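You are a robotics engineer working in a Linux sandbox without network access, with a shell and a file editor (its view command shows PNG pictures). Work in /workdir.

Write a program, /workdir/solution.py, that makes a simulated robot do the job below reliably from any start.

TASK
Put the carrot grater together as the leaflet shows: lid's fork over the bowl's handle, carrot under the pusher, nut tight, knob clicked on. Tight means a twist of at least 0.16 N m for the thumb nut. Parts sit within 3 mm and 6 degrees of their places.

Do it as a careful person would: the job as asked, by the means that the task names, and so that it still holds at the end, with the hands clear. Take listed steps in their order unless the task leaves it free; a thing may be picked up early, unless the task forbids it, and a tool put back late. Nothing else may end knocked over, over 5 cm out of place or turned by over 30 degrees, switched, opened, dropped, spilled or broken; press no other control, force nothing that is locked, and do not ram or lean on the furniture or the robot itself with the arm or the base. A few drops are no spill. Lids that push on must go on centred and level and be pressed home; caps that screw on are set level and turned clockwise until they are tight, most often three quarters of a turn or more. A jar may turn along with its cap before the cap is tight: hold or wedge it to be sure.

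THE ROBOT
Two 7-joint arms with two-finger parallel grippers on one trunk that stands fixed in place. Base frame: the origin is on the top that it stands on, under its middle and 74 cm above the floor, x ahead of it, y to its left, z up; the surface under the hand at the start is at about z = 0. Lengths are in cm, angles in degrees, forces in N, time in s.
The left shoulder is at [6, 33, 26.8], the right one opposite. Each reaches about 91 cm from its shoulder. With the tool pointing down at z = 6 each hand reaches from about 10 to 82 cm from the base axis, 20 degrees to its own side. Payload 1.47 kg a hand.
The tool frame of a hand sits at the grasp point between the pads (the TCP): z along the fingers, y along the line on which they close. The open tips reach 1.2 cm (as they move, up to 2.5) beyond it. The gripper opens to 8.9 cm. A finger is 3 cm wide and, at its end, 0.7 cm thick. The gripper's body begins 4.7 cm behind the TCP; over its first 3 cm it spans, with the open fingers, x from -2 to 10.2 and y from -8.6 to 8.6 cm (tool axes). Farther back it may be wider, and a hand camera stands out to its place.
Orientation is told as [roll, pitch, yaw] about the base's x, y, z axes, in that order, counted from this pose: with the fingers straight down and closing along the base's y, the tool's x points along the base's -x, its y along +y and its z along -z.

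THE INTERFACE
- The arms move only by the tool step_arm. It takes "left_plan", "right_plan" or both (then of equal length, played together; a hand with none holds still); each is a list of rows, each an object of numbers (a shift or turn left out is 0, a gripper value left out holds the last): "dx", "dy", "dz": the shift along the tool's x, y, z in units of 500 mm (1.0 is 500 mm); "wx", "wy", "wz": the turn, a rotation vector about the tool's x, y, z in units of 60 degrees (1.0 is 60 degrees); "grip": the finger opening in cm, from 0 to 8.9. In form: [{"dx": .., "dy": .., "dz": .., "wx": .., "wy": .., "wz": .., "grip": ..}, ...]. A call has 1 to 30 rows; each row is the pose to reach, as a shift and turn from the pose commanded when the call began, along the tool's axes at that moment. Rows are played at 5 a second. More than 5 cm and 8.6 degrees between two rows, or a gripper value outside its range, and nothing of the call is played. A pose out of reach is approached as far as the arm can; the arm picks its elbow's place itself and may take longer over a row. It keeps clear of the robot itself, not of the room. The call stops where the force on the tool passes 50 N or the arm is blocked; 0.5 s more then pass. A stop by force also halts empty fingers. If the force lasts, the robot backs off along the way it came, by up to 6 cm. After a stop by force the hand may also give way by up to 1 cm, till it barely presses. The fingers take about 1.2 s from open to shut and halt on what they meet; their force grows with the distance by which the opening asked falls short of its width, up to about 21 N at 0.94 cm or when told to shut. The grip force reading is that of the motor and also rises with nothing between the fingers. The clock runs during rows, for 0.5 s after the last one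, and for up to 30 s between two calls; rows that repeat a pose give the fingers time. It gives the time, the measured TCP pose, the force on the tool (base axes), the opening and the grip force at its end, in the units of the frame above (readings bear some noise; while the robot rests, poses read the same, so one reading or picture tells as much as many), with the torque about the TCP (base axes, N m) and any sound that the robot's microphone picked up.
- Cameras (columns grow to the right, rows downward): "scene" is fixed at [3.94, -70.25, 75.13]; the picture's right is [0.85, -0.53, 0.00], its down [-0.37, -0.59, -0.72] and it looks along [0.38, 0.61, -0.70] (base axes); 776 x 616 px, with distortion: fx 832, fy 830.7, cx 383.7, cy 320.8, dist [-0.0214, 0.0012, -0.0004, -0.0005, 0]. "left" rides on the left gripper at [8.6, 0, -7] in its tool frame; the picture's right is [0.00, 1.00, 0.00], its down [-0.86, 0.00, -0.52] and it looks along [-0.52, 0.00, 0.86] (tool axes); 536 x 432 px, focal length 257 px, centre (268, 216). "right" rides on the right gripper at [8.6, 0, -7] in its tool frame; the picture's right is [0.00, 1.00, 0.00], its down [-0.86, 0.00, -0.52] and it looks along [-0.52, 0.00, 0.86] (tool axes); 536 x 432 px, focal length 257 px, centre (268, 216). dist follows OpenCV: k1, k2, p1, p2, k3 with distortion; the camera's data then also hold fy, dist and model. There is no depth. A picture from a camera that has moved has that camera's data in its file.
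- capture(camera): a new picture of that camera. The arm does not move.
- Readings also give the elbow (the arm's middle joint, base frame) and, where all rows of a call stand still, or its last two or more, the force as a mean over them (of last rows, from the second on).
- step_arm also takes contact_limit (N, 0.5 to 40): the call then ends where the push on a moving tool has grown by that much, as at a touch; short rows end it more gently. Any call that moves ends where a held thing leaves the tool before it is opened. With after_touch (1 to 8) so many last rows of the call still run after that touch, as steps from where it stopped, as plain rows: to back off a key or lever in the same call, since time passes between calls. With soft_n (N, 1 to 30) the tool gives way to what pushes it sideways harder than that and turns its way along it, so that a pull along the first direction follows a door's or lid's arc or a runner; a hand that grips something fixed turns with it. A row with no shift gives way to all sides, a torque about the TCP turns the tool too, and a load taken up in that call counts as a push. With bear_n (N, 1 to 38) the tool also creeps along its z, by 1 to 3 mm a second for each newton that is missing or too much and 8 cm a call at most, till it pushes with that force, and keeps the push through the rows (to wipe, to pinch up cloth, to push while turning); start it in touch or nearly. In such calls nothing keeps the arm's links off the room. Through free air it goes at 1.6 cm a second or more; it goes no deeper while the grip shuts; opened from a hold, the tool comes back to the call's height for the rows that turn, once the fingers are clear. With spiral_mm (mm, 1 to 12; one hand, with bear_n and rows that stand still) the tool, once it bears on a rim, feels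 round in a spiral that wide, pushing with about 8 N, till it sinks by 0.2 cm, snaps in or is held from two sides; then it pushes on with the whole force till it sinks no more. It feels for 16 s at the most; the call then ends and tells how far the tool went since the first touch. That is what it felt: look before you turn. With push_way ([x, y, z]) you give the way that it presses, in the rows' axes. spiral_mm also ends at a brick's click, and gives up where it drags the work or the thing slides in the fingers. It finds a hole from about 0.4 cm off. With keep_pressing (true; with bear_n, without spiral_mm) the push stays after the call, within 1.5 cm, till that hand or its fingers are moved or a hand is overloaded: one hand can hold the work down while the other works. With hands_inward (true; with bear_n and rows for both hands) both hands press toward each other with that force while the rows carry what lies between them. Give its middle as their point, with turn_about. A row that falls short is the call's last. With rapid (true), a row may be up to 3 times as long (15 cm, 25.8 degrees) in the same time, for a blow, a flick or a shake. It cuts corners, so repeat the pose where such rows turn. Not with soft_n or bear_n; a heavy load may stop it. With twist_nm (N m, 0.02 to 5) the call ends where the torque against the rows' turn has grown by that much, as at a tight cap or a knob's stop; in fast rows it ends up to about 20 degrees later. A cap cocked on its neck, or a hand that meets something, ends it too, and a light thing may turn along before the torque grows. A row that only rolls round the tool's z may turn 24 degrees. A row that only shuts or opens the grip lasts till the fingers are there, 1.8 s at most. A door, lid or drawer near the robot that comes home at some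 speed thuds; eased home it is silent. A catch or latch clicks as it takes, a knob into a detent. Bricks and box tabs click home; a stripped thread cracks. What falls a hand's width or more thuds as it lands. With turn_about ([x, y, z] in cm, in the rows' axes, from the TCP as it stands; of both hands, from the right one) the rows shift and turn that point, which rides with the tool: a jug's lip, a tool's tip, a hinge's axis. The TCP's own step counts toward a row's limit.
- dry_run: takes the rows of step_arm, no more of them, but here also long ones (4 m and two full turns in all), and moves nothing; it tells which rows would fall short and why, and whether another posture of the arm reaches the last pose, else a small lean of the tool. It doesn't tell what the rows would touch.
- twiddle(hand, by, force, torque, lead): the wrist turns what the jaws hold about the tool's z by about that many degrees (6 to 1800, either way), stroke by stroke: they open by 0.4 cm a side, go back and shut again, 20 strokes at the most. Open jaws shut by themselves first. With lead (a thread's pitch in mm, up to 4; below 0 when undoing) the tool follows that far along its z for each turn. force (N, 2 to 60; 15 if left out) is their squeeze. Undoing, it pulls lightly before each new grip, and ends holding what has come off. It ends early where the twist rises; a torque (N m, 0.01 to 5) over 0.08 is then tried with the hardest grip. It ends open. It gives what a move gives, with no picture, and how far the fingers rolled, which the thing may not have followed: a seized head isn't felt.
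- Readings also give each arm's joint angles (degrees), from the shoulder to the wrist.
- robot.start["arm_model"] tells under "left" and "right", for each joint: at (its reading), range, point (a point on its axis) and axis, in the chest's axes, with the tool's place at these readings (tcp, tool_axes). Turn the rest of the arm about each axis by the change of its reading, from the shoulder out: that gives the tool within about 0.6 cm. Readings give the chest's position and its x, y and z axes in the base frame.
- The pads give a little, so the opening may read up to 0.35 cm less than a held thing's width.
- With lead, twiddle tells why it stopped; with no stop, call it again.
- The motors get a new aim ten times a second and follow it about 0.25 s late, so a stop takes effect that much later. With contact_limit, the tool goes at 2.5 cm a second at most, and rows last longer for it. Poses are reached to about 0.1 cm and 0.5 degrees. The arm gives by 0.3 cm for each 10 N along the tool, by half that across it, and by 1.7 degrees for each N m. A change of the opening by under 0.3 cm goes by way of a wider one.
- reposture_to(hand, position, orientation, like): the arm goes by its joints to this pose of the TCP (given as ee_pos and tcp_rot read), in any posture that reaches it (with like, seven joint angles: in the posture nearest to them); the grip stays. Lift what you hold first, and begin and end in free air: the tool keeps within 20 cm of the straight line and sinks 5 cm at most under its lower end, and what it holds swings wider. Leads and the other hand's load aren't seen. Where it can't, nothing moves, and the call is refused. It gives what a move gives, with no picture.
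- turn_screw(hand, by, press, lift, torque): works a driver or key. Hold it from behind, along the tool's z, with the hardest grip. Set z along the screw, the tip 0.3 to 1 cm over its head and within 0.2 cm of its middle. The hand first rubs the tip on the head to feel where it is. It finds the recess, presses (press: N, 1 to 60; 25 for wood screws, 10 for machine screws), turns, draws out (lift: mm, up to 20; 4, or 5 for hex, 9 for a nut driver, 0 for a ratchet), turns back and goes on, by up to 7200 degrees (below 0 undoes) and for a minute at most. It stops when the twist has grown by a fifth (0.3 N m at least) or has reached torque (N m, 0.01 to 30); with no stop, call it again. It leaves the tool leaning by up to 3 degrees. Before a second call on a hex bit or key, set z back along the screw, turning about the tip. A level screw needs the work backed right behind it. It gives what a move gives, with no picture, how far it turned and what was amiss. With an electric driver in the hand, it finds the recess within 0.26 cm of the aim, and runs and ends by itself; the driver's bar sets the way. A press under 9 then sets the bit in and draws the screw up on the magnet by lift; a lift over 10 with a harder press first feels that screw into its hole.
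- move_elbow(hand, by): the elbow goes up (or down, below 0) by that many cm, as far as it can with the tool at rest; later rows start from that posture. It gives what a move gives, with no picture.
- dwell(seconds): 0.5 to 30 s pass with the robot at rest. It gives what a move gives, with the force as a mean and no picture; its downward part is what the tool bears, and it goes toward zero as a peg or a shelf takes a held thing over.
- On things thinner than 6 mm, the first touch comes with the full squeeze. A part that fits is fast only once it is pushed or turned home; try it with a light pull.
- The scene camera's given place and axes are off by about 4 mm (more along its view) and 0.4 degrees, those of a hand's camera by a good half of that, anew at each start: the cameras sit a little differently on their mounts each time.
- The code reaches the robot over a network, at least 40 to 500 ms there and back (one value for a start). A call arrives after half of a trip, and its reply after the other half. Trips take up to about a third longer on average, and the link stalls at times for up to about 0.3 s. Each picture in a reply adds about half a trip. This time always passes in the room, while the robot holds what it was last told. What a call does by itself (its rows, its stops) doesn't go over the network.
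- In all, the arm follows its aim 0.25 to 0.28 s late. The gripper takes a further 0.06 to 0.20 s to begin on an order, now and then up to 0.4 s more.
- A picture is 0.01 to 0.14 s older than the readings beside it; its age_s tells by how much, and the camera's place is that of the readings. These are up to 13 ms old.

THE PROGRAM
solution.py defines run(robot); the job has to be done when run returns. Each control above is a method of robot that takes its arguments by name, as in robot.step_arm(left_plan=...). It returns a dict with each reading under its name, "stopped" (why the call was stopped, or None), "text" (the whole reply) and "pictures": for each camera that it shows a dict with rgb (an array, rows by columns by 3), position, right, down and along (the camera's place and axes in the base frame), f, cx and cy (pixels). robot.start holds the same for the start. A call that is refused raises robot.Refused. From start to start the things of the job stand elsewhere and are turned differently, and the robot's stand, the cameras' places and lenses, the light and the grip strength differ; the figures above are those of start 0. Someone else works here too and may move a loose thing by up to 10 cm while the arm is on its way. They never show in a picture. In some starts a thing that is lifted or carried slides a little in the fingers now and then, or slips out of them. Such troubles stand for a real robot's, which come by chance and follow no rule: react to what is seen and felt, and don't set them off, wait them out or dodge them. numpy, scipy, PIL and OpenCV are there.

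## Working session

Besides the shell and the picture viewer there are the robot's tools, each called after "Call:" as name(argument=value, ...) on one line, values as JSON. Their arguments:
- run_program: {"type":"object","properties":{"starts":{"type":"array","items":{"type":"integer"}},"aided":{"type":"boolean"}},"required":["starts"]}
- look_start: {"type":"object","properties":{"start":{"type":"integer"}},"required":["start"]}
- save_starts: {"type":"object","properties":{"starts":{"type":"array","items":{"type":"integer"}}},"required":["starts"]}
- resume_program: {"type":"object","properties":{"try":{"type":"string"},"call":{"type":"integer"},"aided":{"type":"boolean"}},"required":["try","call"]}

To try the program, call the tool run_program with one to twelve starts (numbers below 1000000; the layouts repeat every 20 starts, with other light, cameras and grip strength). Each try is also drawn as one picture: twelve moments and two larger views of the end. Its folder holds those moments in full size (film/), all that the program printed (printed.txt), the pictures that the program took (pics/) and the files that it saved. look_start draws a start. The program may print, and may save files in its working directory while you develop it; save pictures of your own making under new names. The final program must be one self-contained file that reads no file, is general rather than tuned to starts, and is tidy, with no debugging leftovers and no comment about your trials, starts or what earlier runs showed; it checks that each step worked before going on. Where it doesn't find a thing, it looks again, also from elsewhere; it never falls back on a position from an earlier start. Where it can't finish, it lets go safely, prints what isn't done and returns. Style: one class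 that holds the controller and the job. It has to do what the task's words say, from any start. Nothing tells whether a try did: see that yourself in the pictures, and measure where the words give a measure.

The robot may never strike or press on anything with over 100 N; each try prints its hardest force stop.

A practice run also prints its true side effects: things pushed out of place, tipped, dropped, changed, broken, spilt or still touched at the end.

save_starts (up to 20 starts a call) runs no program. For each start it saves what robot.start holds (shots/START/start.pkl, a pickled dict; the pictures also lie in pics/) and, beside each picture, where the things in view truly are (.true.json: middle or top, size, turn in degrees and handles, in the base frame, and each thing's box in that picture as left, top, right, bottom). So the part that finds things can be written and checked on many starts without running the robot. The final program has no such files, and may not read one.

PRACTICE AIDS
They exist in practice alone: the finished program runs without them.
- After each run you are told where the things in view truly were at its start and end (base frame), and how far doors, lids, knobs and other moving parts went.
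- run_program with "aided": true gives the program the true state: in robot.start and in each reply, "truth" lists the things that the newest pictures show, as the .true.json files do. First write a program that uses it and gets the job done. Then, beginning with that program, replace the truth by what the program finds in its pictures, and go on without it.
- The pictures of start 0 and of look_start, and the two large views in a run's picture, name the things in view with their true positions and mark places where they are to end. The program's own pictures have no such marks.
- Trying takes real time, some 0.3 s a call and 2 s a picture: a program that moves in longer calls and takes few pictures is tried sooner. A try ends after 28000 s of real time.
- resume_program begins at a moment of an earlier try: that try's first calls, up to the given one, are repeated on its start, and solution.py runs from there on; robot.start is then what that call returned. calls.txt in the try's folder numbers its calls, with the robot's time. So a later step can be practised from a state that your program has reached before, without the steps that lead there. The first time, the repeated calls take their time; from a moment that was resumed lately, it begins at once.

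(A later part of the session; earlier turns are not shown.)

View /tmp/o.png

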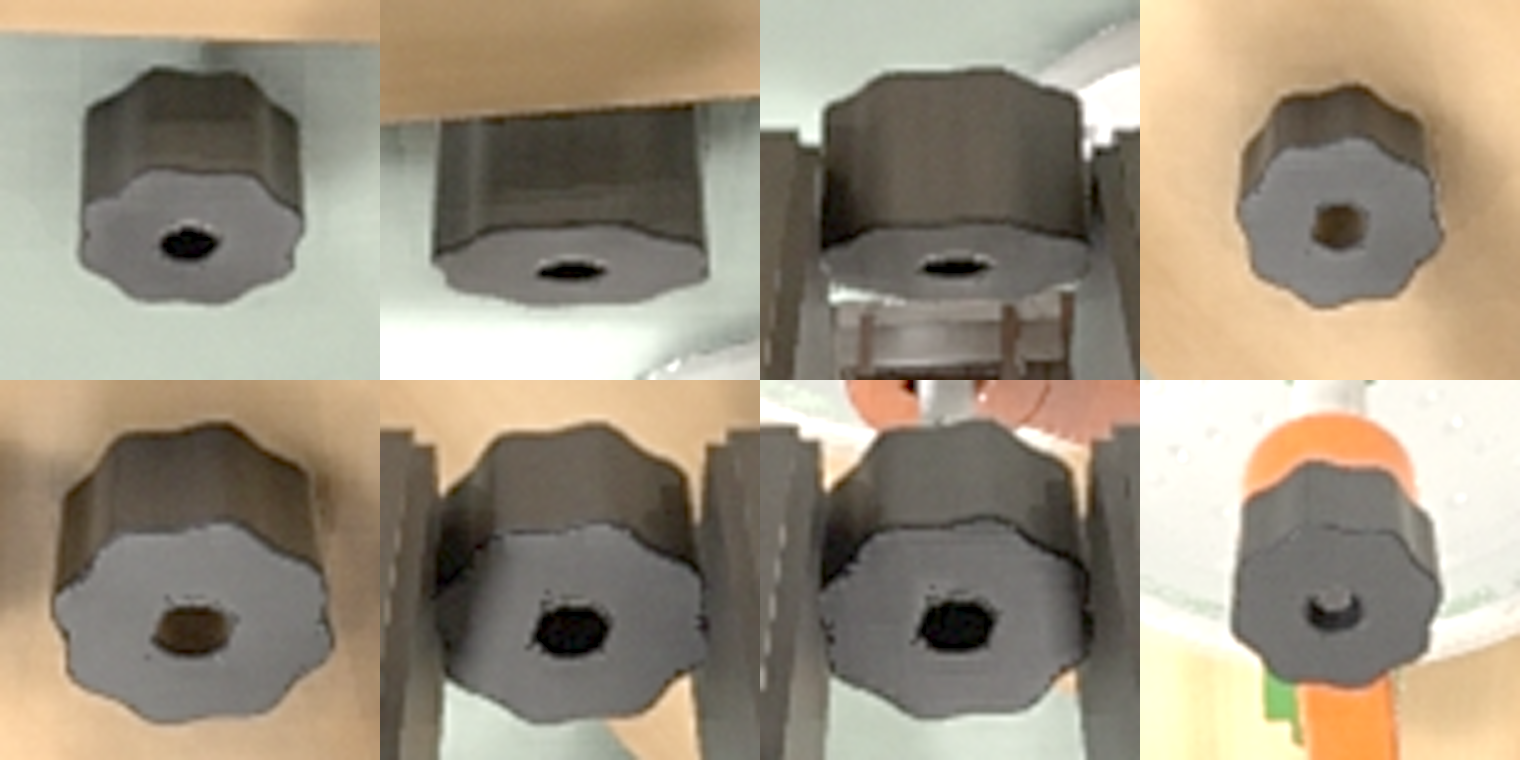

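```bash
cd /workdir && ls && wc src/*.py && cat src/f_job.py | sed -n 1,330p
```

```text
__pycache__
dev
keep
log.txt
pics
runs
shots
solution.py
src
start0
  244  1296  9854 src/a_geometry.py
  152  1153  8527 src/b_models.py
  401  2850 21265 src/c_vision.py
  121   888  6235 src/d_planning.py
  117   909  6940 src/e_grasps.py
  742  4073 37895 src/f_job.py
 1777 11169 90716 total

# ---------------------------------------------------------------- the job

STEPS = ('spindle', 'disc', 'lid', 'carrot', 'pusher', 'crank', 'nut', 'knob')
LOOKOUTS = {  # the spot on the table, and the heading and tilt of the hand
    'right': (((42, -5), 20, -31), ((18, -10), 30, -10), ((45, -35), 0, -31), ((20, -42), -20, 0)),
    'left': (((48, 35), 0, -31), ((50, 8), -40, -31), ((22, 8), -30, -10), ((22, 35), 0, 0))}
PARKED = {hand: from_polar(hand, (32, 50 * np.sign(base[1]), 32, 0, 0, 0)) for hand, base in BASES.items()}

# A part that keeps catching is tried with these shifts (toward the camera, aside) and steps of turn.
TRIALS = ((0, 0, 0), (0, 0, 0), (-.12, 0, 0), (0, 0, 1), (.12, 0, 0), (0, 0, -1), (0, .12, 0), (0, -.12, 0),
          (-.24, 0, 0), (0, 0, 2), (.24, 0, 0), (0, 0, -2), (-.12, .12, 1), (.12, -.12, -1), (-.12, -.12, -1),
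          (.12, .12, 1))

TIGHT = .16
THREAD = .55


class GraterJob:
    """Drives the robot and does the job. A step that fails raises RuntimeError and is tried again."""

    def __init__(self, robot):
        self.robot, self.readings = robot, robot.start
        self.aim = {hand: self.tool(hand) for hand in BASES}
        self.mount = dict.fromkeys(BASES, CAMERA)
        self.calibrated = set()
        self.tint = {}
        self.parked = set()
        self.ground = [(TOP, pose((40, 0, 2), (0, 0, -90)))]
        self.room = list(FIXTURES)
        self.places = {}            # the pose of each part that is known and not in a hand
        self.clues = {}             # where a lost part last was
        self.built = ['bowl']
        self.touched = False        # whether the grater was worked on since it was last looked over
        self.load = None            # the part in a hand
        self.grasp = None           # the latest plan
        self.spoilt = []            # plans that went wrong

    # ------------------------------------------------------------ what is known

    def tool(self, hand):
        turn = Rotation.from_euler('xyz', self.readings[hand + '_tcp_rot'], degrees=True)
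        return pose(self.readings[hand + '_ee_pos'], turn.as_rotvec(degrees=True)) @ attitude(180)

    def opening(self, hand):
        return self.readings[hand + '_grip_width']

    def carries(self, hand):
        return self.load is not None and self.load.hand == hand

    def things(self, names):
        return [(PARTS[name].form, self.places[name]) for name in names if name in self.places]

    def scene(self, without=None):
        return self.ground + self.room + self.things(name for name in self.places if name != without)

    def seat(self, name, height=0, mate=None):
        """A part's place, or one `height` over it, as set by the part that it meets."""
        mate = mate or PARTS[name].catches[-1][1]
        return self.places[mate] @ inverse(PARTS[mate].seat) @ PARTS[name].seat @ pose(height * UP)

    def base(self):
        """The part that best shows where the grater stands."""
        return 'lid' if 'lid' in self.built else 'bowl'

    def shift(self, names, motion):
        self.places.update({name: motion @ self.places[name] for name in names if name in self.places})

    def lose(self, name, place):
        self.places.pop(name, None)
        self.clues[name] = place[:3, 3] * (1, 1, 0)

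    # ------------------------------------------------------------ moving

    def play(self, hand, poses, **options):
        """Moves a hand through the poses. Tells whether it got to the last one."""
        poses = list(poses) + [poses[-1]]
        self.parked.discard(hand)
        for first in range(0, len(poses), 30):
            chunk, start = poses[first:first + 30], self.aim[hand]
            self.readings = self.robot.step_arm(**{hand + '_plan': rows(start, chunk)}, **options)
            tool = self.tool(hand)
            aim = nearest([start] + chunk, tool) if self.readings['stopped'] else chunk[-1]
            error = change(aim, tool)
            short = length(error[:3]) > .8 or length(error[3:]) > 3
            self.aim[hand] = tool if short else nudged(aim, *(.15 * error).reshape(2, 3))
            self.check_load()
            if short or self.readings['stopped']:
                return False
        return True

    def check_load(self):
        load = self.load
        if load:
            load.clicked |= 'snap' in self.readings['text']
            if self.opening(load.hand) < load.pinch.width - .55:
                self.load = None
                self.lose(load.name, self.tool(load.hand) @ load.grip)
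                self.rise(load.hand)
                raise RuntimeError(f'the {load.name} slipped out of the fingers')

    def move(self, hand, goal, step, **options):
        return self.play(hand, line(self.aim[hand], goal, step), **options)

    def lift(self, hand, height):
        self.move(hand, raised(self.aim[hand], height), .8 if self.carries(hand) else 2)

    def rise(self, hand, room=1):
        """Opens an empty hand a little and takes it straight up, clear of the grater."""
        self.set_grip(hand, min(self.opening(hand) + room, WIDE))
        self.lift(hand, max(22 - self.aim[hand][2, 3], 5))

    def set_grip(self, hand, opening):
        if abs(opening - self.opening(hand)) > .3:
            self.readings = self.robot.step_arm(**{hand + '_plan': [{'grip': float(opening)}]})

    def empty_way(self, hand, goal, opening, step):
        lowest = 21 if length((goal - self.aim[hand])[:3, 3]) > 5 else 0
        return route(hand, self.aim[hand], goal, hand_balls(opening), self.scene(), step, lowest)

    def loaded_way(self, load, start, goal, step):
        balls = np.r_[hand_balls(load.pinch.width), load_balls(load.kind.form, load.grip)]
        return route(load.hand, start, goal, balls, self.scene(load.name), step, 0)

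    def travel(self, hand, goal, alone=True):
        """Takes a hand to a pose by a clear way. A load is carried low and slowly."""
        if alone:
            self.make_room(hand)
        for _ in range(3):
            if self.carries(hand):
                poses = self.loaded_way(self.load, self.aim[hand], goal, 1)
            else:
                poses = self.empty_way(hand, goal, self.opening(hand), 3)
            arrived = poses and self.play(hand, poses)
            if not arrived or self.readings[hand + '_elbow'][2] < 48:
                self.readings = self.robot.move_elbow(hand=hand, by=20)
            if arrived:
                return
        raise RuntimeError(f'the {hand} hand found no way')

    def reaches(self, hand, *legs):
        """Whether the arm can follow some ways, one after the other."""
        poses = [place for leg in legs for place in leg]
        plan = rows(self.aim[hand], poses[::-(len(poses) // 31 + 1)][::-1])
        with suppress(self.robot.Refused):
            return all(legs) and f'{hand} hand would fall short' not in self.robot.dry_run(**{hand + '_plan': plan})
        return False

    def park(self, hand):
        if hand not in self.parked:
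            self.travel(hand, PARKED[hand], alone=False)
            self.readings = self.robot.move_elbow(hand=hand, by=20)
            self.parked.add(hand)

    def make_room(self, hand):
        self.park('left' if hand == 'right' else 'right')

    def unwind(self, hand):
        """Rolls the wrist away from the nearer end of its range."""
        roll = self.readings[hand + '_joint angles'][6] * self.robot.start['arm_model'][hand]['axis'][6][2]
        self.move(hand, nudged(self.aim[hand], turn=(0, 0, -roll / 3)), 3)

    # ------------------------------------------------------------ looking

    def snapshot(self, hand):
        picture, tool = self.robot.capture(camera=hand)['pictures'][hand], self.tool(hand)
        return Record(hand=hand, rgb=np.float32(picture['rgb']), tool=tool, opening=self.opening(hand),
                      focal=picture['f'], centre=np.array([picture['cx'], picture['cy']]) - .5)

    def effort(self, hand, tool):
        """How hard it is for an empty hand to look from a pose. It is endless if the hand can't."""
        return strain(hand, tool) if clearance(hand, tool, hand_balls(WIDE), self.scene()) > 1 else np.inf

    def snapshots(self, hand, tools):
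        """Pictures from those of the poses that an empty hand can get to."""
        shots = []
        for tool in tools:
            if np.isfinite(self.effort(hand, tool)):
                with suppress(RuntimeError):
                    self.travel(hand, tool)
                    self.set_grip(hand, WIDE)
                    shots.append(self.snapshot(hand))
        return shots

    def circle(self, spot):
        """Pictures of a spot from three sides. An awkward spot is seen from nearer the middle of the table."""
        tours = []
        for hand, aim in product(self.tint, np.linspace(spot, MIDDLE, 8)):
            tools = [viewpoint(aim, 34, bearing(aim - BASES[hand]) + roll, -15) for roll in (-70, 0, 70)]
            effort = sum(min(self.effort(hand, tool), 4) for tool in tools)
            tours.append((effort + (length(aim - spot) / 8) ** 2 + (hand in self.parked), hand, tools))
        return self.snapshots(*min(tours, key=lambda tour: tour[0])[1:])

    def views(self, shots, scene):
        """Snapshots made ready for fitting, with the things that could hide something in them."""
        views = [altered(shot, eye=shot.tool @ self.mount[shot.hand], scene=[], depth=np.inf, known=NOTHING,
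                         doubt=1e-6 if shot.hand in self.calibrated else .3) for shot in shots]
        return [staged(tinted(view, self.tint[view.hand]), [(fingers(view.opening), view.tool)] + scene)
                for view in views]

    def lookouts(self, hand, turn=0):
        return [viewpoint((*spot, 0), 37, heading + turn, tilt) for spot, heading, tilt in LOOKOUTS[hand]]

    def survey(self):
        """Finds the bowl, the room about it and the loose parts, and calibrates both cameras."""
        self.unwind('left')
        self.park('left')
        self.unwind('right')
        self.places, self.calibrated, shots = {}, set(), []
        for hand in LOOKOUTS:
            own = self.snapshots(hand, self.lookouts(hand))
            if not own:
                raise RuntimeError(f'the {hand} hand could not look round')
            self.tint[hand] = table_tint(own)
            if not ('bowl' in self.places or self.locate('bowl', self.views(own, self.scene())) or self.search('bowl')):
                raise RuntimeError('the bowl was not found')
            self.calibrate(hand, own)
            shots += own
        self.furnish(shots)
        views = self.views(shots, self.scene())
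        for name in ('lid', 'disc', 'spindle', 'crank', 'pusher', 'carrot', 'knob', 'nut'):
            if self.locate(name, views):
                views = [staged(view, self.things([name])) for view in views]
        for name in STEPS:
            if name not in self.places:
                self.search(name)

    def calibrate(self, hand, shots):
        """Finds how a camera sits on its hand, from views of the bowl from all round."""
        bowl = self.places['bowl']
        rim = apply(bowl, 4.8 * UP)
        tools = [viewpoint(rim, 18, bearing(rim - BASES[hand]) + roll, tilt)
                 for roll, tilt in ((-100, -10), (-30, -31), (30, 10), (100, -10))]
        shots = shots + self.snapshots(hand, [raised(tool, 20 - tool[2, 3]) for tool in tools])
        kind, views = PARTS['bowl'], [screened(view, STEEL) for view in self.views(shots, self.ground)]
        result = best(fit(kind.form, guess, views, (1, 1, .02, .001, .001, 5), 14)
                      for guess in twins(kind, upright(raised(bowl, 1 - bowl[2, 3])), views))
        if result.support < .5:
            raise RuntimeError(f'the {hand} camera could not be calibrated')
        self.mount[hand], self.places['bowl'] = self.mount[hand] @ result.remount, result.pose
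        self.ground = [(TOP, result.pose), (BOARD, result.pose)]
        self.calibrated.add(hand)

    def furnish(self, shots):
        """Adds what stands behind the board to the room."""
        board = self.ground[-1][1]
        views = best_views(LEAFLET, board @ LEAFLET_PLACE, self.views(shots, []), 3)
        leaflet = best(fit(LEAFLET, board @ pose((aside, 0, 0)) @ LEAFLET_PLACE, views, (1, 2, .3, .1, .5, 2), 14)
                       for aside in range(-8, 9, 2))
        self.room = FIXTURES + [(PEG, board), (WALL, board), (LEAFLET_BULK, leaflet.pose)]

    def locate(self, name, views, fallen=False):
        bowl = self.places['bowl'] if fallen and name == 'spindle' else None
        result = views and find(PARTS[name], views, fallen, bowl)
        if not result or result.score < .7:
            return False
        self.places[name] = result.pose
        return True

    def search(self, name):
        """Looks for a part where it last was, and then from all over the table."""
        def found(shots):
            return self.locate(name, self.views(shots, self.scene()), name != 'bowl')

        if name in self.clues and found(self.circle(self.clues[name])):
            return True
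        for turn, hand in product((0, 40, -40), self.tint):
            for tool in self.lookouts(hand, turn):
                if found(self.snapshots(hand, [tool])):
                    self.lose(name, self.places[name])
                    if found(self.circle(self.clues[name])):
                        return True
        return False

    def spot(self, name, hand):
        """Looks at a loose part from where the hand is."""
        result = settle(PARTS[name], self.places[name], self.views([self.snapshot(hand)], self.scene(name)))
        if result.score < .7 and result.expected > 50:
            self.lose(name, self.places[name])
            raise RuntimeError(f'the {name} is not where it was')
        self.places[name] = result.pose

    def confirm(self, name, hand):
        """Looks whether a part is still there, now that the fingers are about it."""
        views = self.views([self.snapshot(hand)], self.scene(name))
        result = fit(PARTS[name].form, self.places[name], views, (.15, .15, .05, .3, .3, 1))
        if result.support < .3 and result.expected > 50:
            self.lose(name, self.places[name])
            raise RuntimeError(f'the {name} is not between the fingers')
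        self.places[name] = result.pose

    def refit(self, name, shots, hiding=()):
        """Fits a built-in part again. Tells whether the pictures leave no doubt that it is there."""
        kind, place = PARTS[name], self.places[name]
        views = self.views(shots, self.things(set(self.places) - {name}) + list(hiding))
        result = fit(kind.form, place, views, PLAY[name])
        if len(shots) > 1:
            guesses = twins(kind, place, views) if name == 'spindle' else [place]
            result = best([result] + [fit(kind.form, guess, views, PLAY[name], 14) for guess in guesses])
        if result.support > .4 and result.expected > 20:
            motion = upright(result.pose) @ inverse(upright(place))
            self.shift(self.built if name == self.base() else (), raised(motion, -motion[2, 3]))
            self.places[name] = result.pose
        return result.support > (.35 if len(shots) > 1 else .22) or result.expected < 60

    def watch_load(self, mate=None, odds=1.4):
        """Looks how the load sits in the fingers, and where the part is that it has to meet."""
        load, shot = self.load, self.snapshot(self.load.hand)
        result = fit_held(load.kind.form, load.pinch, load.grip, self.views([shot], self.things(self.built)), odds)
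        if result.support < .33:
            raise RuntimeError(f'the {load.name} does not look right in the fingers')
        load.grip = result.pose
        # The load counts as a little wider, so that its outline is not taken for that of the mate.
        hiding = [(load.kind.form, shot.tool @ nudged(load.grip, .4 * (CAMERA @ spin(angle))[:3, 0]))
                  for angle in range(0, 360, 90)]
        if mate and not self.refit(mate, [shot], hiding):
            raise RuntimeError(f'the {mate} is not where it was')

    def look_over(self):
        """Looks at the grater from several sides and fits its parts again. Returns the snapshots."""
        hand = min(BASES, key=lambda hand: hand in self.parked)
        for _ in range(2):
            bowl = self.places['bowl']
            tools = [bowl @ pose(22 * UP) @ attitude(heading) for heading in (30, 105, 180)]
            tools = min(tools, tools[::-1], key=lambda order: apart(order[0], self.aim[hand]))
            shots = self.snapshots(hand, tools)
            if shots and self.refit(self.base(), shots):
                for name in self.built:
                    if name in PLAY and name != self.base():
                        self.places[name][:2, 3] = self.places[self.base()][:2, 3]
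```

```bash
cd /workdir && cat src/f_job.py | sed -n 330,800p
```

```text
                        self.places[name][:2, 3] = self.places[self.base()][:2, 3]
                        self.refit(name, shots)
                return shots
            self.find_grater()
        raise RuntimeError('the grater could not be made out')

    def find_grater(self):
        """Searches for the bowl after it has been pushed aside. What is built into it goes along."""
        before = {name: self.places.pop(name) for name in self.built}
        self.lose('bowl', before['bowl'])
        motion = upright(self.places['bowl']) @ inverse(before['bowl']) if self.search('bowl') else pose()
        self.places.update(before)
        self.shift(self.built, raised(motion, -motion[2, 3]))

    def height_over_seat(self, name, shots, heights):
        """Looks for a part at some heights over its seat. Returns its height, or infinity if it is amiss."""
        kind, seat = PARTS[name], self.seat(name)
        views = [screened(view, kind.sign[0]) for view in self.views(shots, self.things(set(self.built) - {name}))]
        start = pose(seat[:3, 3], (0, 0, yaw(self.places.get(name, seat))))
        result = best(fit(kind.form, guess, views, (.1, .1, .1, 1, 1, 3))
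                      for height in heights for guess in twins(kind, raised(start, height), views))
        if result.support < (.18 if name == 'carrot' else .42):     # the carrot is deep in the chute's shade
            self.lose(name, seat)
            return np.inf
        self.places[name] = result.pose
        offset = result.pose[:3, 3] - seat[:3, 3]
        return offset[2] if length(offset[:2]) < .45 and lean(result.pose) < 7 else np.inf

    def sits(self, name):
        """Looks the grater over, and tells whether a part sits in its place."""
        shots, self.touched = self.look_over(), False
        if name in self.places and length((self.places[name] - self.seat(name))[:2, 3]) > 2:
            return False
        return self.height_over_seat(name, shots, [0] + [catch for catch, _ in PARTS[name].catches]) < .35

    # ------------------------------------------------------------ picking a part up

    def goals(self, name):
        """The poses in which a part can go onto its seat."""
        kind = PARTS[name]
        turns = np.arange(0, 360, 15)
        if kind.key:
            turns = yaw(self.places[kind.key[0]]) + np.arange(0, 360, kind.key[1])
        if kind.period == 360:
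            turns = [min(turns, key=lambda turn: abs(wrapped(turn - yaw(self.places['bowl']))))]
        return [pose(self.seat(name)[:3, 3], (0, 0, turn)) for turn in turns]

    def drop(self, name, grip):
        """How far over its seat a part has to be let go, since the fingers can't enter the chute."""
        height, mate = PARTS[name].catches[0]
        return max(height + .3 - tip_height(PARTS[name].pinches[0], grip), 0) if mate == 'lid' else 0

    def stops(self, name, grip, goal):
        """Poses of the hand on a part's way down to its seat."""
        heights = np.linspace(PARTS[name].catches[0][0] + 1.5, self.drop(name, grip), 6)
        ends = [pose(goal[:3, 3], (0, 0, yaw(self.places['bowl'])))] if name == 'crank' else []
        return [place @ inverse(grip) for place in [raised(goal, height) for height in heights] + ends]

    def options(self, name, start, pinch, rests=()):
        """Grasps that take a part from `start` to its seat, or else to one of some `rests`."""
        def reluctance(hand, tool):
            repeats = sum(old.hand == hand and apart(old.tool, tool) < 3 for old in self.spoilt)
            way = apart(raised(self.aim[hand], tool[2, 3] - self.aim[hand][2, 3]), tool)
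            return way / 150 - .6 * (way < 2) + .5 * repeats

        def stops(grip, goal):
            if rests:
                return [raised(goal, height) @ inverse(grip) for height in (4, 0)]
            return self.stops(name, grip, goal)

        def fits(hand, balls, grip, goal):
            return clearance(hand, stops(grip, goal), balls, scene) > .1

        kind, scene = PARTS[name], self.scene(name)
        for grasp in grasps(kind, pinch, start, rests or self.goals(name), self.ground,
                            scene[len(self.ground):], reluctance, fits):
            yield altered(grasp, name=name, kind=kind, stops=stops(grasp.grip, grasp.goal), detour=bool(rests))

    def detours(self, name):
        """Grasps that take a part to a free place, from where it is easy to put in."""
        kind, start, others = PARTS[name], self.places[name], self.scene(name)[len(self.ground):]
        rest = tilted(kind, start, kind.leans[rest_angle(kind, start)])
        for places in islice(free_places(kind, rest, self.ground, others), 3):
            onward = [(grasp.cost, place) for place in places
                      for grasp in islice(self.options(name, rested(kind, place, self.ground), kind.pinches[0]), 1)]
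            rests = [place for cost, place in onward if cost < min(cost for cost, _ in onward) + .3]
            options = [self.options(name, start, pinch, rests) for pinch in kind.pinches if rests]
            yield from islice(merge(*options, key=lambda grasp: grasp.cost), 8)

    def plan(self, name):
        """Chooses the easiest grasp that takes a part to its seat, if need be by a detour."""
        first, later = tee(islice(self.options(name, self.places[name], PARTS[name].pinches[0]), 25))
        for grasp in chain(takewhile(lambda grasp: grasp.cost < 3, first), self.detours(name), later):
            hand, stops = grasp.hand, grasp.stops
            self.make_room(hand)
            if self.reaches(hand, self.empty_way(hand, grasp.hover, grasp.opening, 30), [grasp.tool],
                            self.loaded_way(grasp, grasp.hover, stops[0], 30), stops[-2:]):
                self.grasp = grasp
                return grasp
        self.shove(name)
        self.lose(name, self.places[name])
        raise RuntimeError(f'no grasp takes the {name} to its place')

    def shove(self, name):
        """Pushes a part gently out of a tight spot, if there is room for that."""
        ways = shoves(PARTS[name], self.places[name], self.ground, self.scene(name)[len(self.ground):])
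        for way in sorted(ways, key=lambda way: way.cost)[:12]:
            self.make_room(way.hand)
            if self.reaches(way.hand, self.empty_way(way.hand, way.hover, 0, 30), [way.start, way.end]):
                self.set_grip(way.hand, 0)
                self.travel(way.hand, way.hover)
                if self.move(way.hand, way.start, .45, contact_limit=4):
                    self.move(way.hand, way.end, .4, contact_limit=4)
                self.rise(way.hand, 0)
                return

    def approach(self, name):
        """Brings the open fingers over a part, and plans the grasp anew from what the hand sees there."""
        grasp = self.plan(name)
        for _ in range(4):
            hand = grasp.hand
            self.set_grip(hand, grasp.opening)
            self.travel(hand, grasp.hover)
            self.spot(name, hand)
            grasp = self.plan(name)
            if grasp.hand == hand and apart(self.aim[hand], grasp.hover) < 3:
                self.set_grip(hand, grasp.opening)
                self.move(hand, grasp.hover, 1.5)
                return grasp
        raise RuntimeError(f'the hand did not settle over the {name}')

    def pick(self, name):
        if name not in self.places and not self.search(name):
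            raise LookupError(f'the {name} is nowhere to be seen')
        grasp = self.approach(name)
        hand, pinch = grasp.hand, grasp.pinch
        try:
            if not self.move(hand, grasp.tool, .45, contact_limit=5):
                raise RuntimeError(f'the fingers met something on the way to the {name}')
            self.confirm(name, hand)
            grip = inverse(self.tool(hand)) @ self.places[name]
            if length((pad_frame(pinch, grip) - pad_frame(pinch, grasp.grip))[:3, 3]) > .55:
                raise RuntimeError(f'the {name} is not well between the fingers')
            self.set_grip(hand, 0)
            if abs(self.opening(hand) - pinch.width) > .4:
                raise RuntimeError(f'the fingers did not close on the {name}')
        except RuntimeError:
            self.set_grip(hand, grasp.opening)
            self.move(hand, grasp.hover, 1.5)
            raise
        del self.places[name]
        back = grasp.stops[-1] if grasp.detour else grasp.tool
        self.load = altered(grasp, grip=squeezed(pinch, grip), back=back, rest=back @ grip,
                            bias=np.zeros(3), clicked=False)
        self.move(hand, grasp.hover, .6)
        self.watch_load()

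    # ------------------------------------------------------------ putting a part in

    def load_offset(self):
        """Where the load is from its seat."""
        return (self.tool(self.load.hand) @ self.load.grip - self.seat(self.load.name))[:3, 3]

    def load_goal(self, height):
        """The load's pose at a height over its seat, turned so that the hand is about as planned."""
        load = self.load
        mate = next((mate for catch, mate in load.kind.catches if catch < height + .45), None)
        turn = yaw(load.stops[0] @ load.grip)
        if load.kind.key:
            turn += wrapped(yaw(self.places[load.kind.key[0]]) - turn, load.kind.key[1])
        return pose(self.seat(load.name, height, mate)[:3, 3], (0, 0, turn))

    def lower(self, height, end, shift, turn):
        """Lowers the load from a height, a little shifted and turned, till it touches something."""
        load = self.load
        shift = load.bias + spin(yaw(self.aim[load.hand] @ attitude(0)))[:3, :2] @ shift
        tools = [nudged(self.load_goal(level), shift, turn * UP) @ inverse(load.grip)
                 for level in descent(height, end, [catch for catch, _ in load.kind.catches])]
        stops = self.stops(load.name, load.grip, self.load_goal(0))
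        if clearance(load.hand, stops, hand_balls(self.opening(load.hand)), self.scene()) < -.3:
            raise RuntimeError(f'the {load.name} has shifted too far in the fingers')
        if self.move(load.hand, tools[0], .5, contact_limit=6):
            self.play(load.hand, tools, contact_limit=4 if load.name == 'pusher' else 2.5)

    def wiggle(self):
        """Bears lightly on the spindle while the load circles and twists, so that the squares can meet."""
        hand, start = self.load.hand, self.aim[self.load.hand]
        hub, height = (start @ self.load.grip)[:3, 3], self.tool(hand)[2, 3]
        poses = [nudged(about(hub, 12 * np.sin(2 * np.pi * phase) * UP) @ start,
                        .15 * np.sqrt(abs(np.sin(np.pi * phase))) * spin(5 * 360 * phase)[:3, 0])
                 for phase in np.arange(1, 31) / 30]
        self.readings = self.robot.step_arm(**{hand + '_plan': rows(start, poses)}, bear_n=2.5,
                                            push_way=(-UP @ start[:3, :3]).tolist())
        self.aim[hand] = self.tool(hand) if self.readings['stopped'] else raised(start, self.tool(hand)[2, 3] - height)
        self.check_load()

    def ease(self):
        """Lifts the load off a catch. If it is still pushed aside then, it is off centre and gives way."""
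        load = self.load
        self.lift(load.hand, .45)
        self.readings = self.robot.dwell(seconds=1)
        self.check_load()
        push = np.multiply(self.readings[load.hand + '_wrist_force'], (1, 1, 0))
        if length(push) > 1.2:
            load.bias += .13 * push / length(push)

    def insert(self):
        """Takes the load onto its seat. Where it catches, it is wiggled, or lifted and tried again."""
        load, self.touched = self.load, True
        catches, offset = load.kind.catches, self.load_offset()
        catch, height, misses = catches[0], min(offset[2], catches[0][0] + 1.5), 0
        squared = load.kind.key == ('spindle', 90)
        if length(offset[:2]) > .6:
            height = catch[0] + 1.5
            self.travel(load.hand, self.load_goal(height) @ inverse(load.grip))
        for _ in TRIALS:
            self.watch_load(catch[1], 1.4 if misses < 5 else 1.09)
            *shift, turn = TRIALS[misses]
            turn *= 20 if squared else 1.5
            end = self.drop(load.name, load.grip)
            self.lower(height, end if end > .1 else -.25, shift, turn)
            height = self.load_offset()[2]
            if height < end + (.9 if load.name == 'knob' else .3):
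                return
            met = min(catches, key=lambda other: abs(other[0] - height))
            catch, misses = met, misses + 1 if met == catch else 1
            if squared:
                self.wiggle()
            if self.load_offset()[2] < min(height, catch[0]) - .3:
                misses = 0
            elif height > catches[0][0] - .3:
                self.lift(load.hand, 1.5)       # far enough to see the tip that it rested on
            else:
                self.ease()
            height = self.load_offset()[2]
        raise RuntimeError(f'the {load.name} did not go in')

    def press_home(self):
        """Pushes the knob down till it clicks."""
        load = self.load
        for limit in (3, 3, 2):
            if not load.clicked:
                depth = max(self.load_offset()[2], 0) + .3
                self.move(load.hand, raised(self.aim[load.hand], -depth), .06, contact_limit=limit)
        if not load.clicked and self.load_offset()[2] > .15:
            raise RuntimeError('the knob did not click on')

    def let_go(self):
        """Leaves the load where it is. One that belongs to the crank is first swung over the handle."""
        load, self.load = self.load, None
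        self.places[load.name] = self.tool(load.hand) @ load.grip
        if load.name in ('crank', 'knob') and length((self.places[load.name] - self.seat(load.name))[:3, 3]) < .6:
            self.swing_crank(load.hand, [load.name])
        self.rise(load.hand)

    def set_down(self):
        """Takes the load clear of the grater and sets it down, if it can at its place of rest."""
        load, offset = self.load, self.load_offset()
        if length(offset[:2]) < 1.5:
            self.lift(load.hand, max(load.kind.catches[0][0] + 1.5 - offset[2], 0))
        tool = load.rest @ inverse(load.grip)
        if clearance(load.hand, tool, hand_balls(load.opening), self.scene()) < 0:
            tool = load.back
        with suppress(RuntimeError):
            self.travel(load.hand, raised(tool, 4))
        if self.load:
            depth = -ground_under(load.kind, self.aim[load.hand] @ load.grip, self.ground).max()
            self.play(load.hand, [raised(self.aim[load.hand], height - depth) for height in descent(depth, -1.2, [0])],
                      contact_limit=2.5)
            self.let_go()
            self.places[load.name] = rested(load.kind, self.places[load.name], self.ground)

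    def install(self, name):
        """Puts a part in its place, after setting right what an earlier attempt has left."""
        if self.load:
            self.set_down()
        if not (self.touched and self.sits(name)):
            self.pick(name)
            if self.load.detour:
                self.set_down()
                self.pick(name)
            if self.load.detour:
                raise RuntimeError(f'the {name} is still hard to reach')
            self.insert()
            if name == 'knob':
                self.press_home()
            self.let_go()
            if not self.sits(name):
                raise RuntimeError(f'the {name} does not sit in its place')
        self.built.append(name)

    # ------------------------------------------------------------ the crank and the nut

    def crank_error(self):
        return wrapped(yaw(self.places['crank']) - yaw(self.places['bowl']))

    def swing_crank(self, hand, riders=()):
        """Takes the crank round, with the hand that is on it, till it points along the bowl's handle."""
        error = self.crank_error()
        motions = [about(self.places['crank'][:3, 3], -angle * UP)
                   for angle in np.linspace(0, error, int(abs(error) / 3) + 2)]
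        self.play(hand, [motion @ self.aim[hand] for motion in motions], contact_limit=6)
        self.shift({'spindle', 'disc', 'crank', *riders}, motions[-1])

    def cage(self, width):
        """Sets the right hand's fingers loosely about the crank's end, which is so wide, and swings it."""
        crank, opening = upright(self.places['crank']), width + 1.4
        self.make_room('right')
        self.set_grip('right', opening)
        for tilt in (60, 52, 68):
            tool = crank @ pose((5.3, 0, .5)) @ attitude(0, tilt) @ pose(-2.2 * UP)
            outside = nudged(tool, 4 * crank[:3, 0])
            if self.reaches('right', self.empty_way('right', outside, opening, 30), [tool]):
                self.travel('right', outside)
                if self.move('right', tool, .4, contact_limit=4):
                    self.set_grip('right', width + .4)
                    self.swing_crank('right', ['knob'] if 'knob' in self.built else [])
                    return
                self.move('right', outside, 1)
        raise RuntimeError('the crank could not be held')

    def uncage(self):
        self.set_grip('right', self.opening('right') + 1)
        self.move('right', nudged(self.aim['right'], 4 * self.places['crank'][:3, 0]), 1)

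    def screw(self):
        """Turns the nut down with the left hand, a few lobes to a stroke, till it holds against the twist."""
        def turned(angle):
            return nudged(start, -angle / 3000 * UP, -angle * UP)

        axis = self.seat('nut')[:3, 3]
        heading = min(yaw(self.places['bowl']) + 180, bearing(axis - BASES['left']) + 140)
        start = pose(axis + (fingertip(2.5) - .1) * UP) @ attitude(heading)
        self.set_grip('left', 4)
        self.travel('left', raised(start, 4), alone=False)
        if not self.move('left', start, .4, contact_limit=5):
            raise RuntimeError('the fingers did not get round the nut')
        idle, twists = [], []
        for _ in range(26):
            idle.append(self.readings['left_torque'][2])
            self.set_grip('left', 0)
            if abs(self.opening('left') - 2.5) > .4:
                raise RuntimeError('the fingers did not close on the nut')
            for angle in (0, 45, 90):
                self.play('left', [turned(angle + step) for step in (5, 15, 30, 45)])
                twists.append(self.readings['left_torque'][2] - np.mean(idle))
                if twists[-1] > TIGHT + .07 or sum(twist > TIGHT + .02 for twist in twists) > 3:
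                    return
            self.set_grip('left', 3.6)
            self.play('left', [turned(angle) for angle in (130, *range(120, -1, -15))])
        raise RuntimeError('the nut did not get tight')

    def tighten(self):
        """Screws the nut down while the right hand keeps the crank from turning."""
        if self.touched:
            self.look_over()
        self.touched = True
        self.cage(1.34)
        try:
            self.screw()
        finally:
            self.rise('left', 1.5)
            self.park('left')
            self.uncage()
        if self.height_over_seat('nut', self.look_over(), (0, -THREAD)) > -THREAD / 2:
            raise RuntimeError('the nut is not down on the crank')
        self.touched = False

    def point_crank(self):
        """Makes sure that the crank ends over the handle."""
        if abs(self.crank_error()) > 2:
            try:
                self.cage(2.36)
                self.uncage()
            finally:
                self.look_over()
            if abs(self.crank_error()) > 3:
                raise RuntimeError('the crank does not point along the handle')

    # ------------------------------------------------------------ the whole job

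    def withdraw(self):
        if self.load:
            self.set_down()
        for hand in BASES:
            self.park(hand)

    def persist(self, action, attempts):
        """Tries an action till it works. Tells whether it did."""
        for _ in range(attempts):
            try:
                action()
                return True
            except (RuntimeError, ValueError, self.robot.Refused) as trouble:
                print(f'Trouble: {trouble}.')
                self.spoilt += [self.grasp] if self.grasp else []
            except LookupError as loss:
                print(f'Trouble: {loss}.')
                break
        return False

    def run(self):
        steps = [(f'put the {name} in', partial(self.install, name), 8) for name in STEPS]
        steps = [('find the parts', self.survey, 3), *steps[:-1], ('tighten the nut', self.tighten, 3),
                 steps[-1], ('point the crank along the handle', self.point_crank, 3)]
        while steps and self.persist(*steps[0][1:]):
            del steps[0]
        undone = [task for task, _, _ in steps] + ([] if self.persist(self.withdraw, 3) else ['take the hands away'])
        print('Not done: ' + ', '.join(undone) + '.' if undone else 'The grater is put together.')


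def run(robot):
    GraterJob(robot).run()
```

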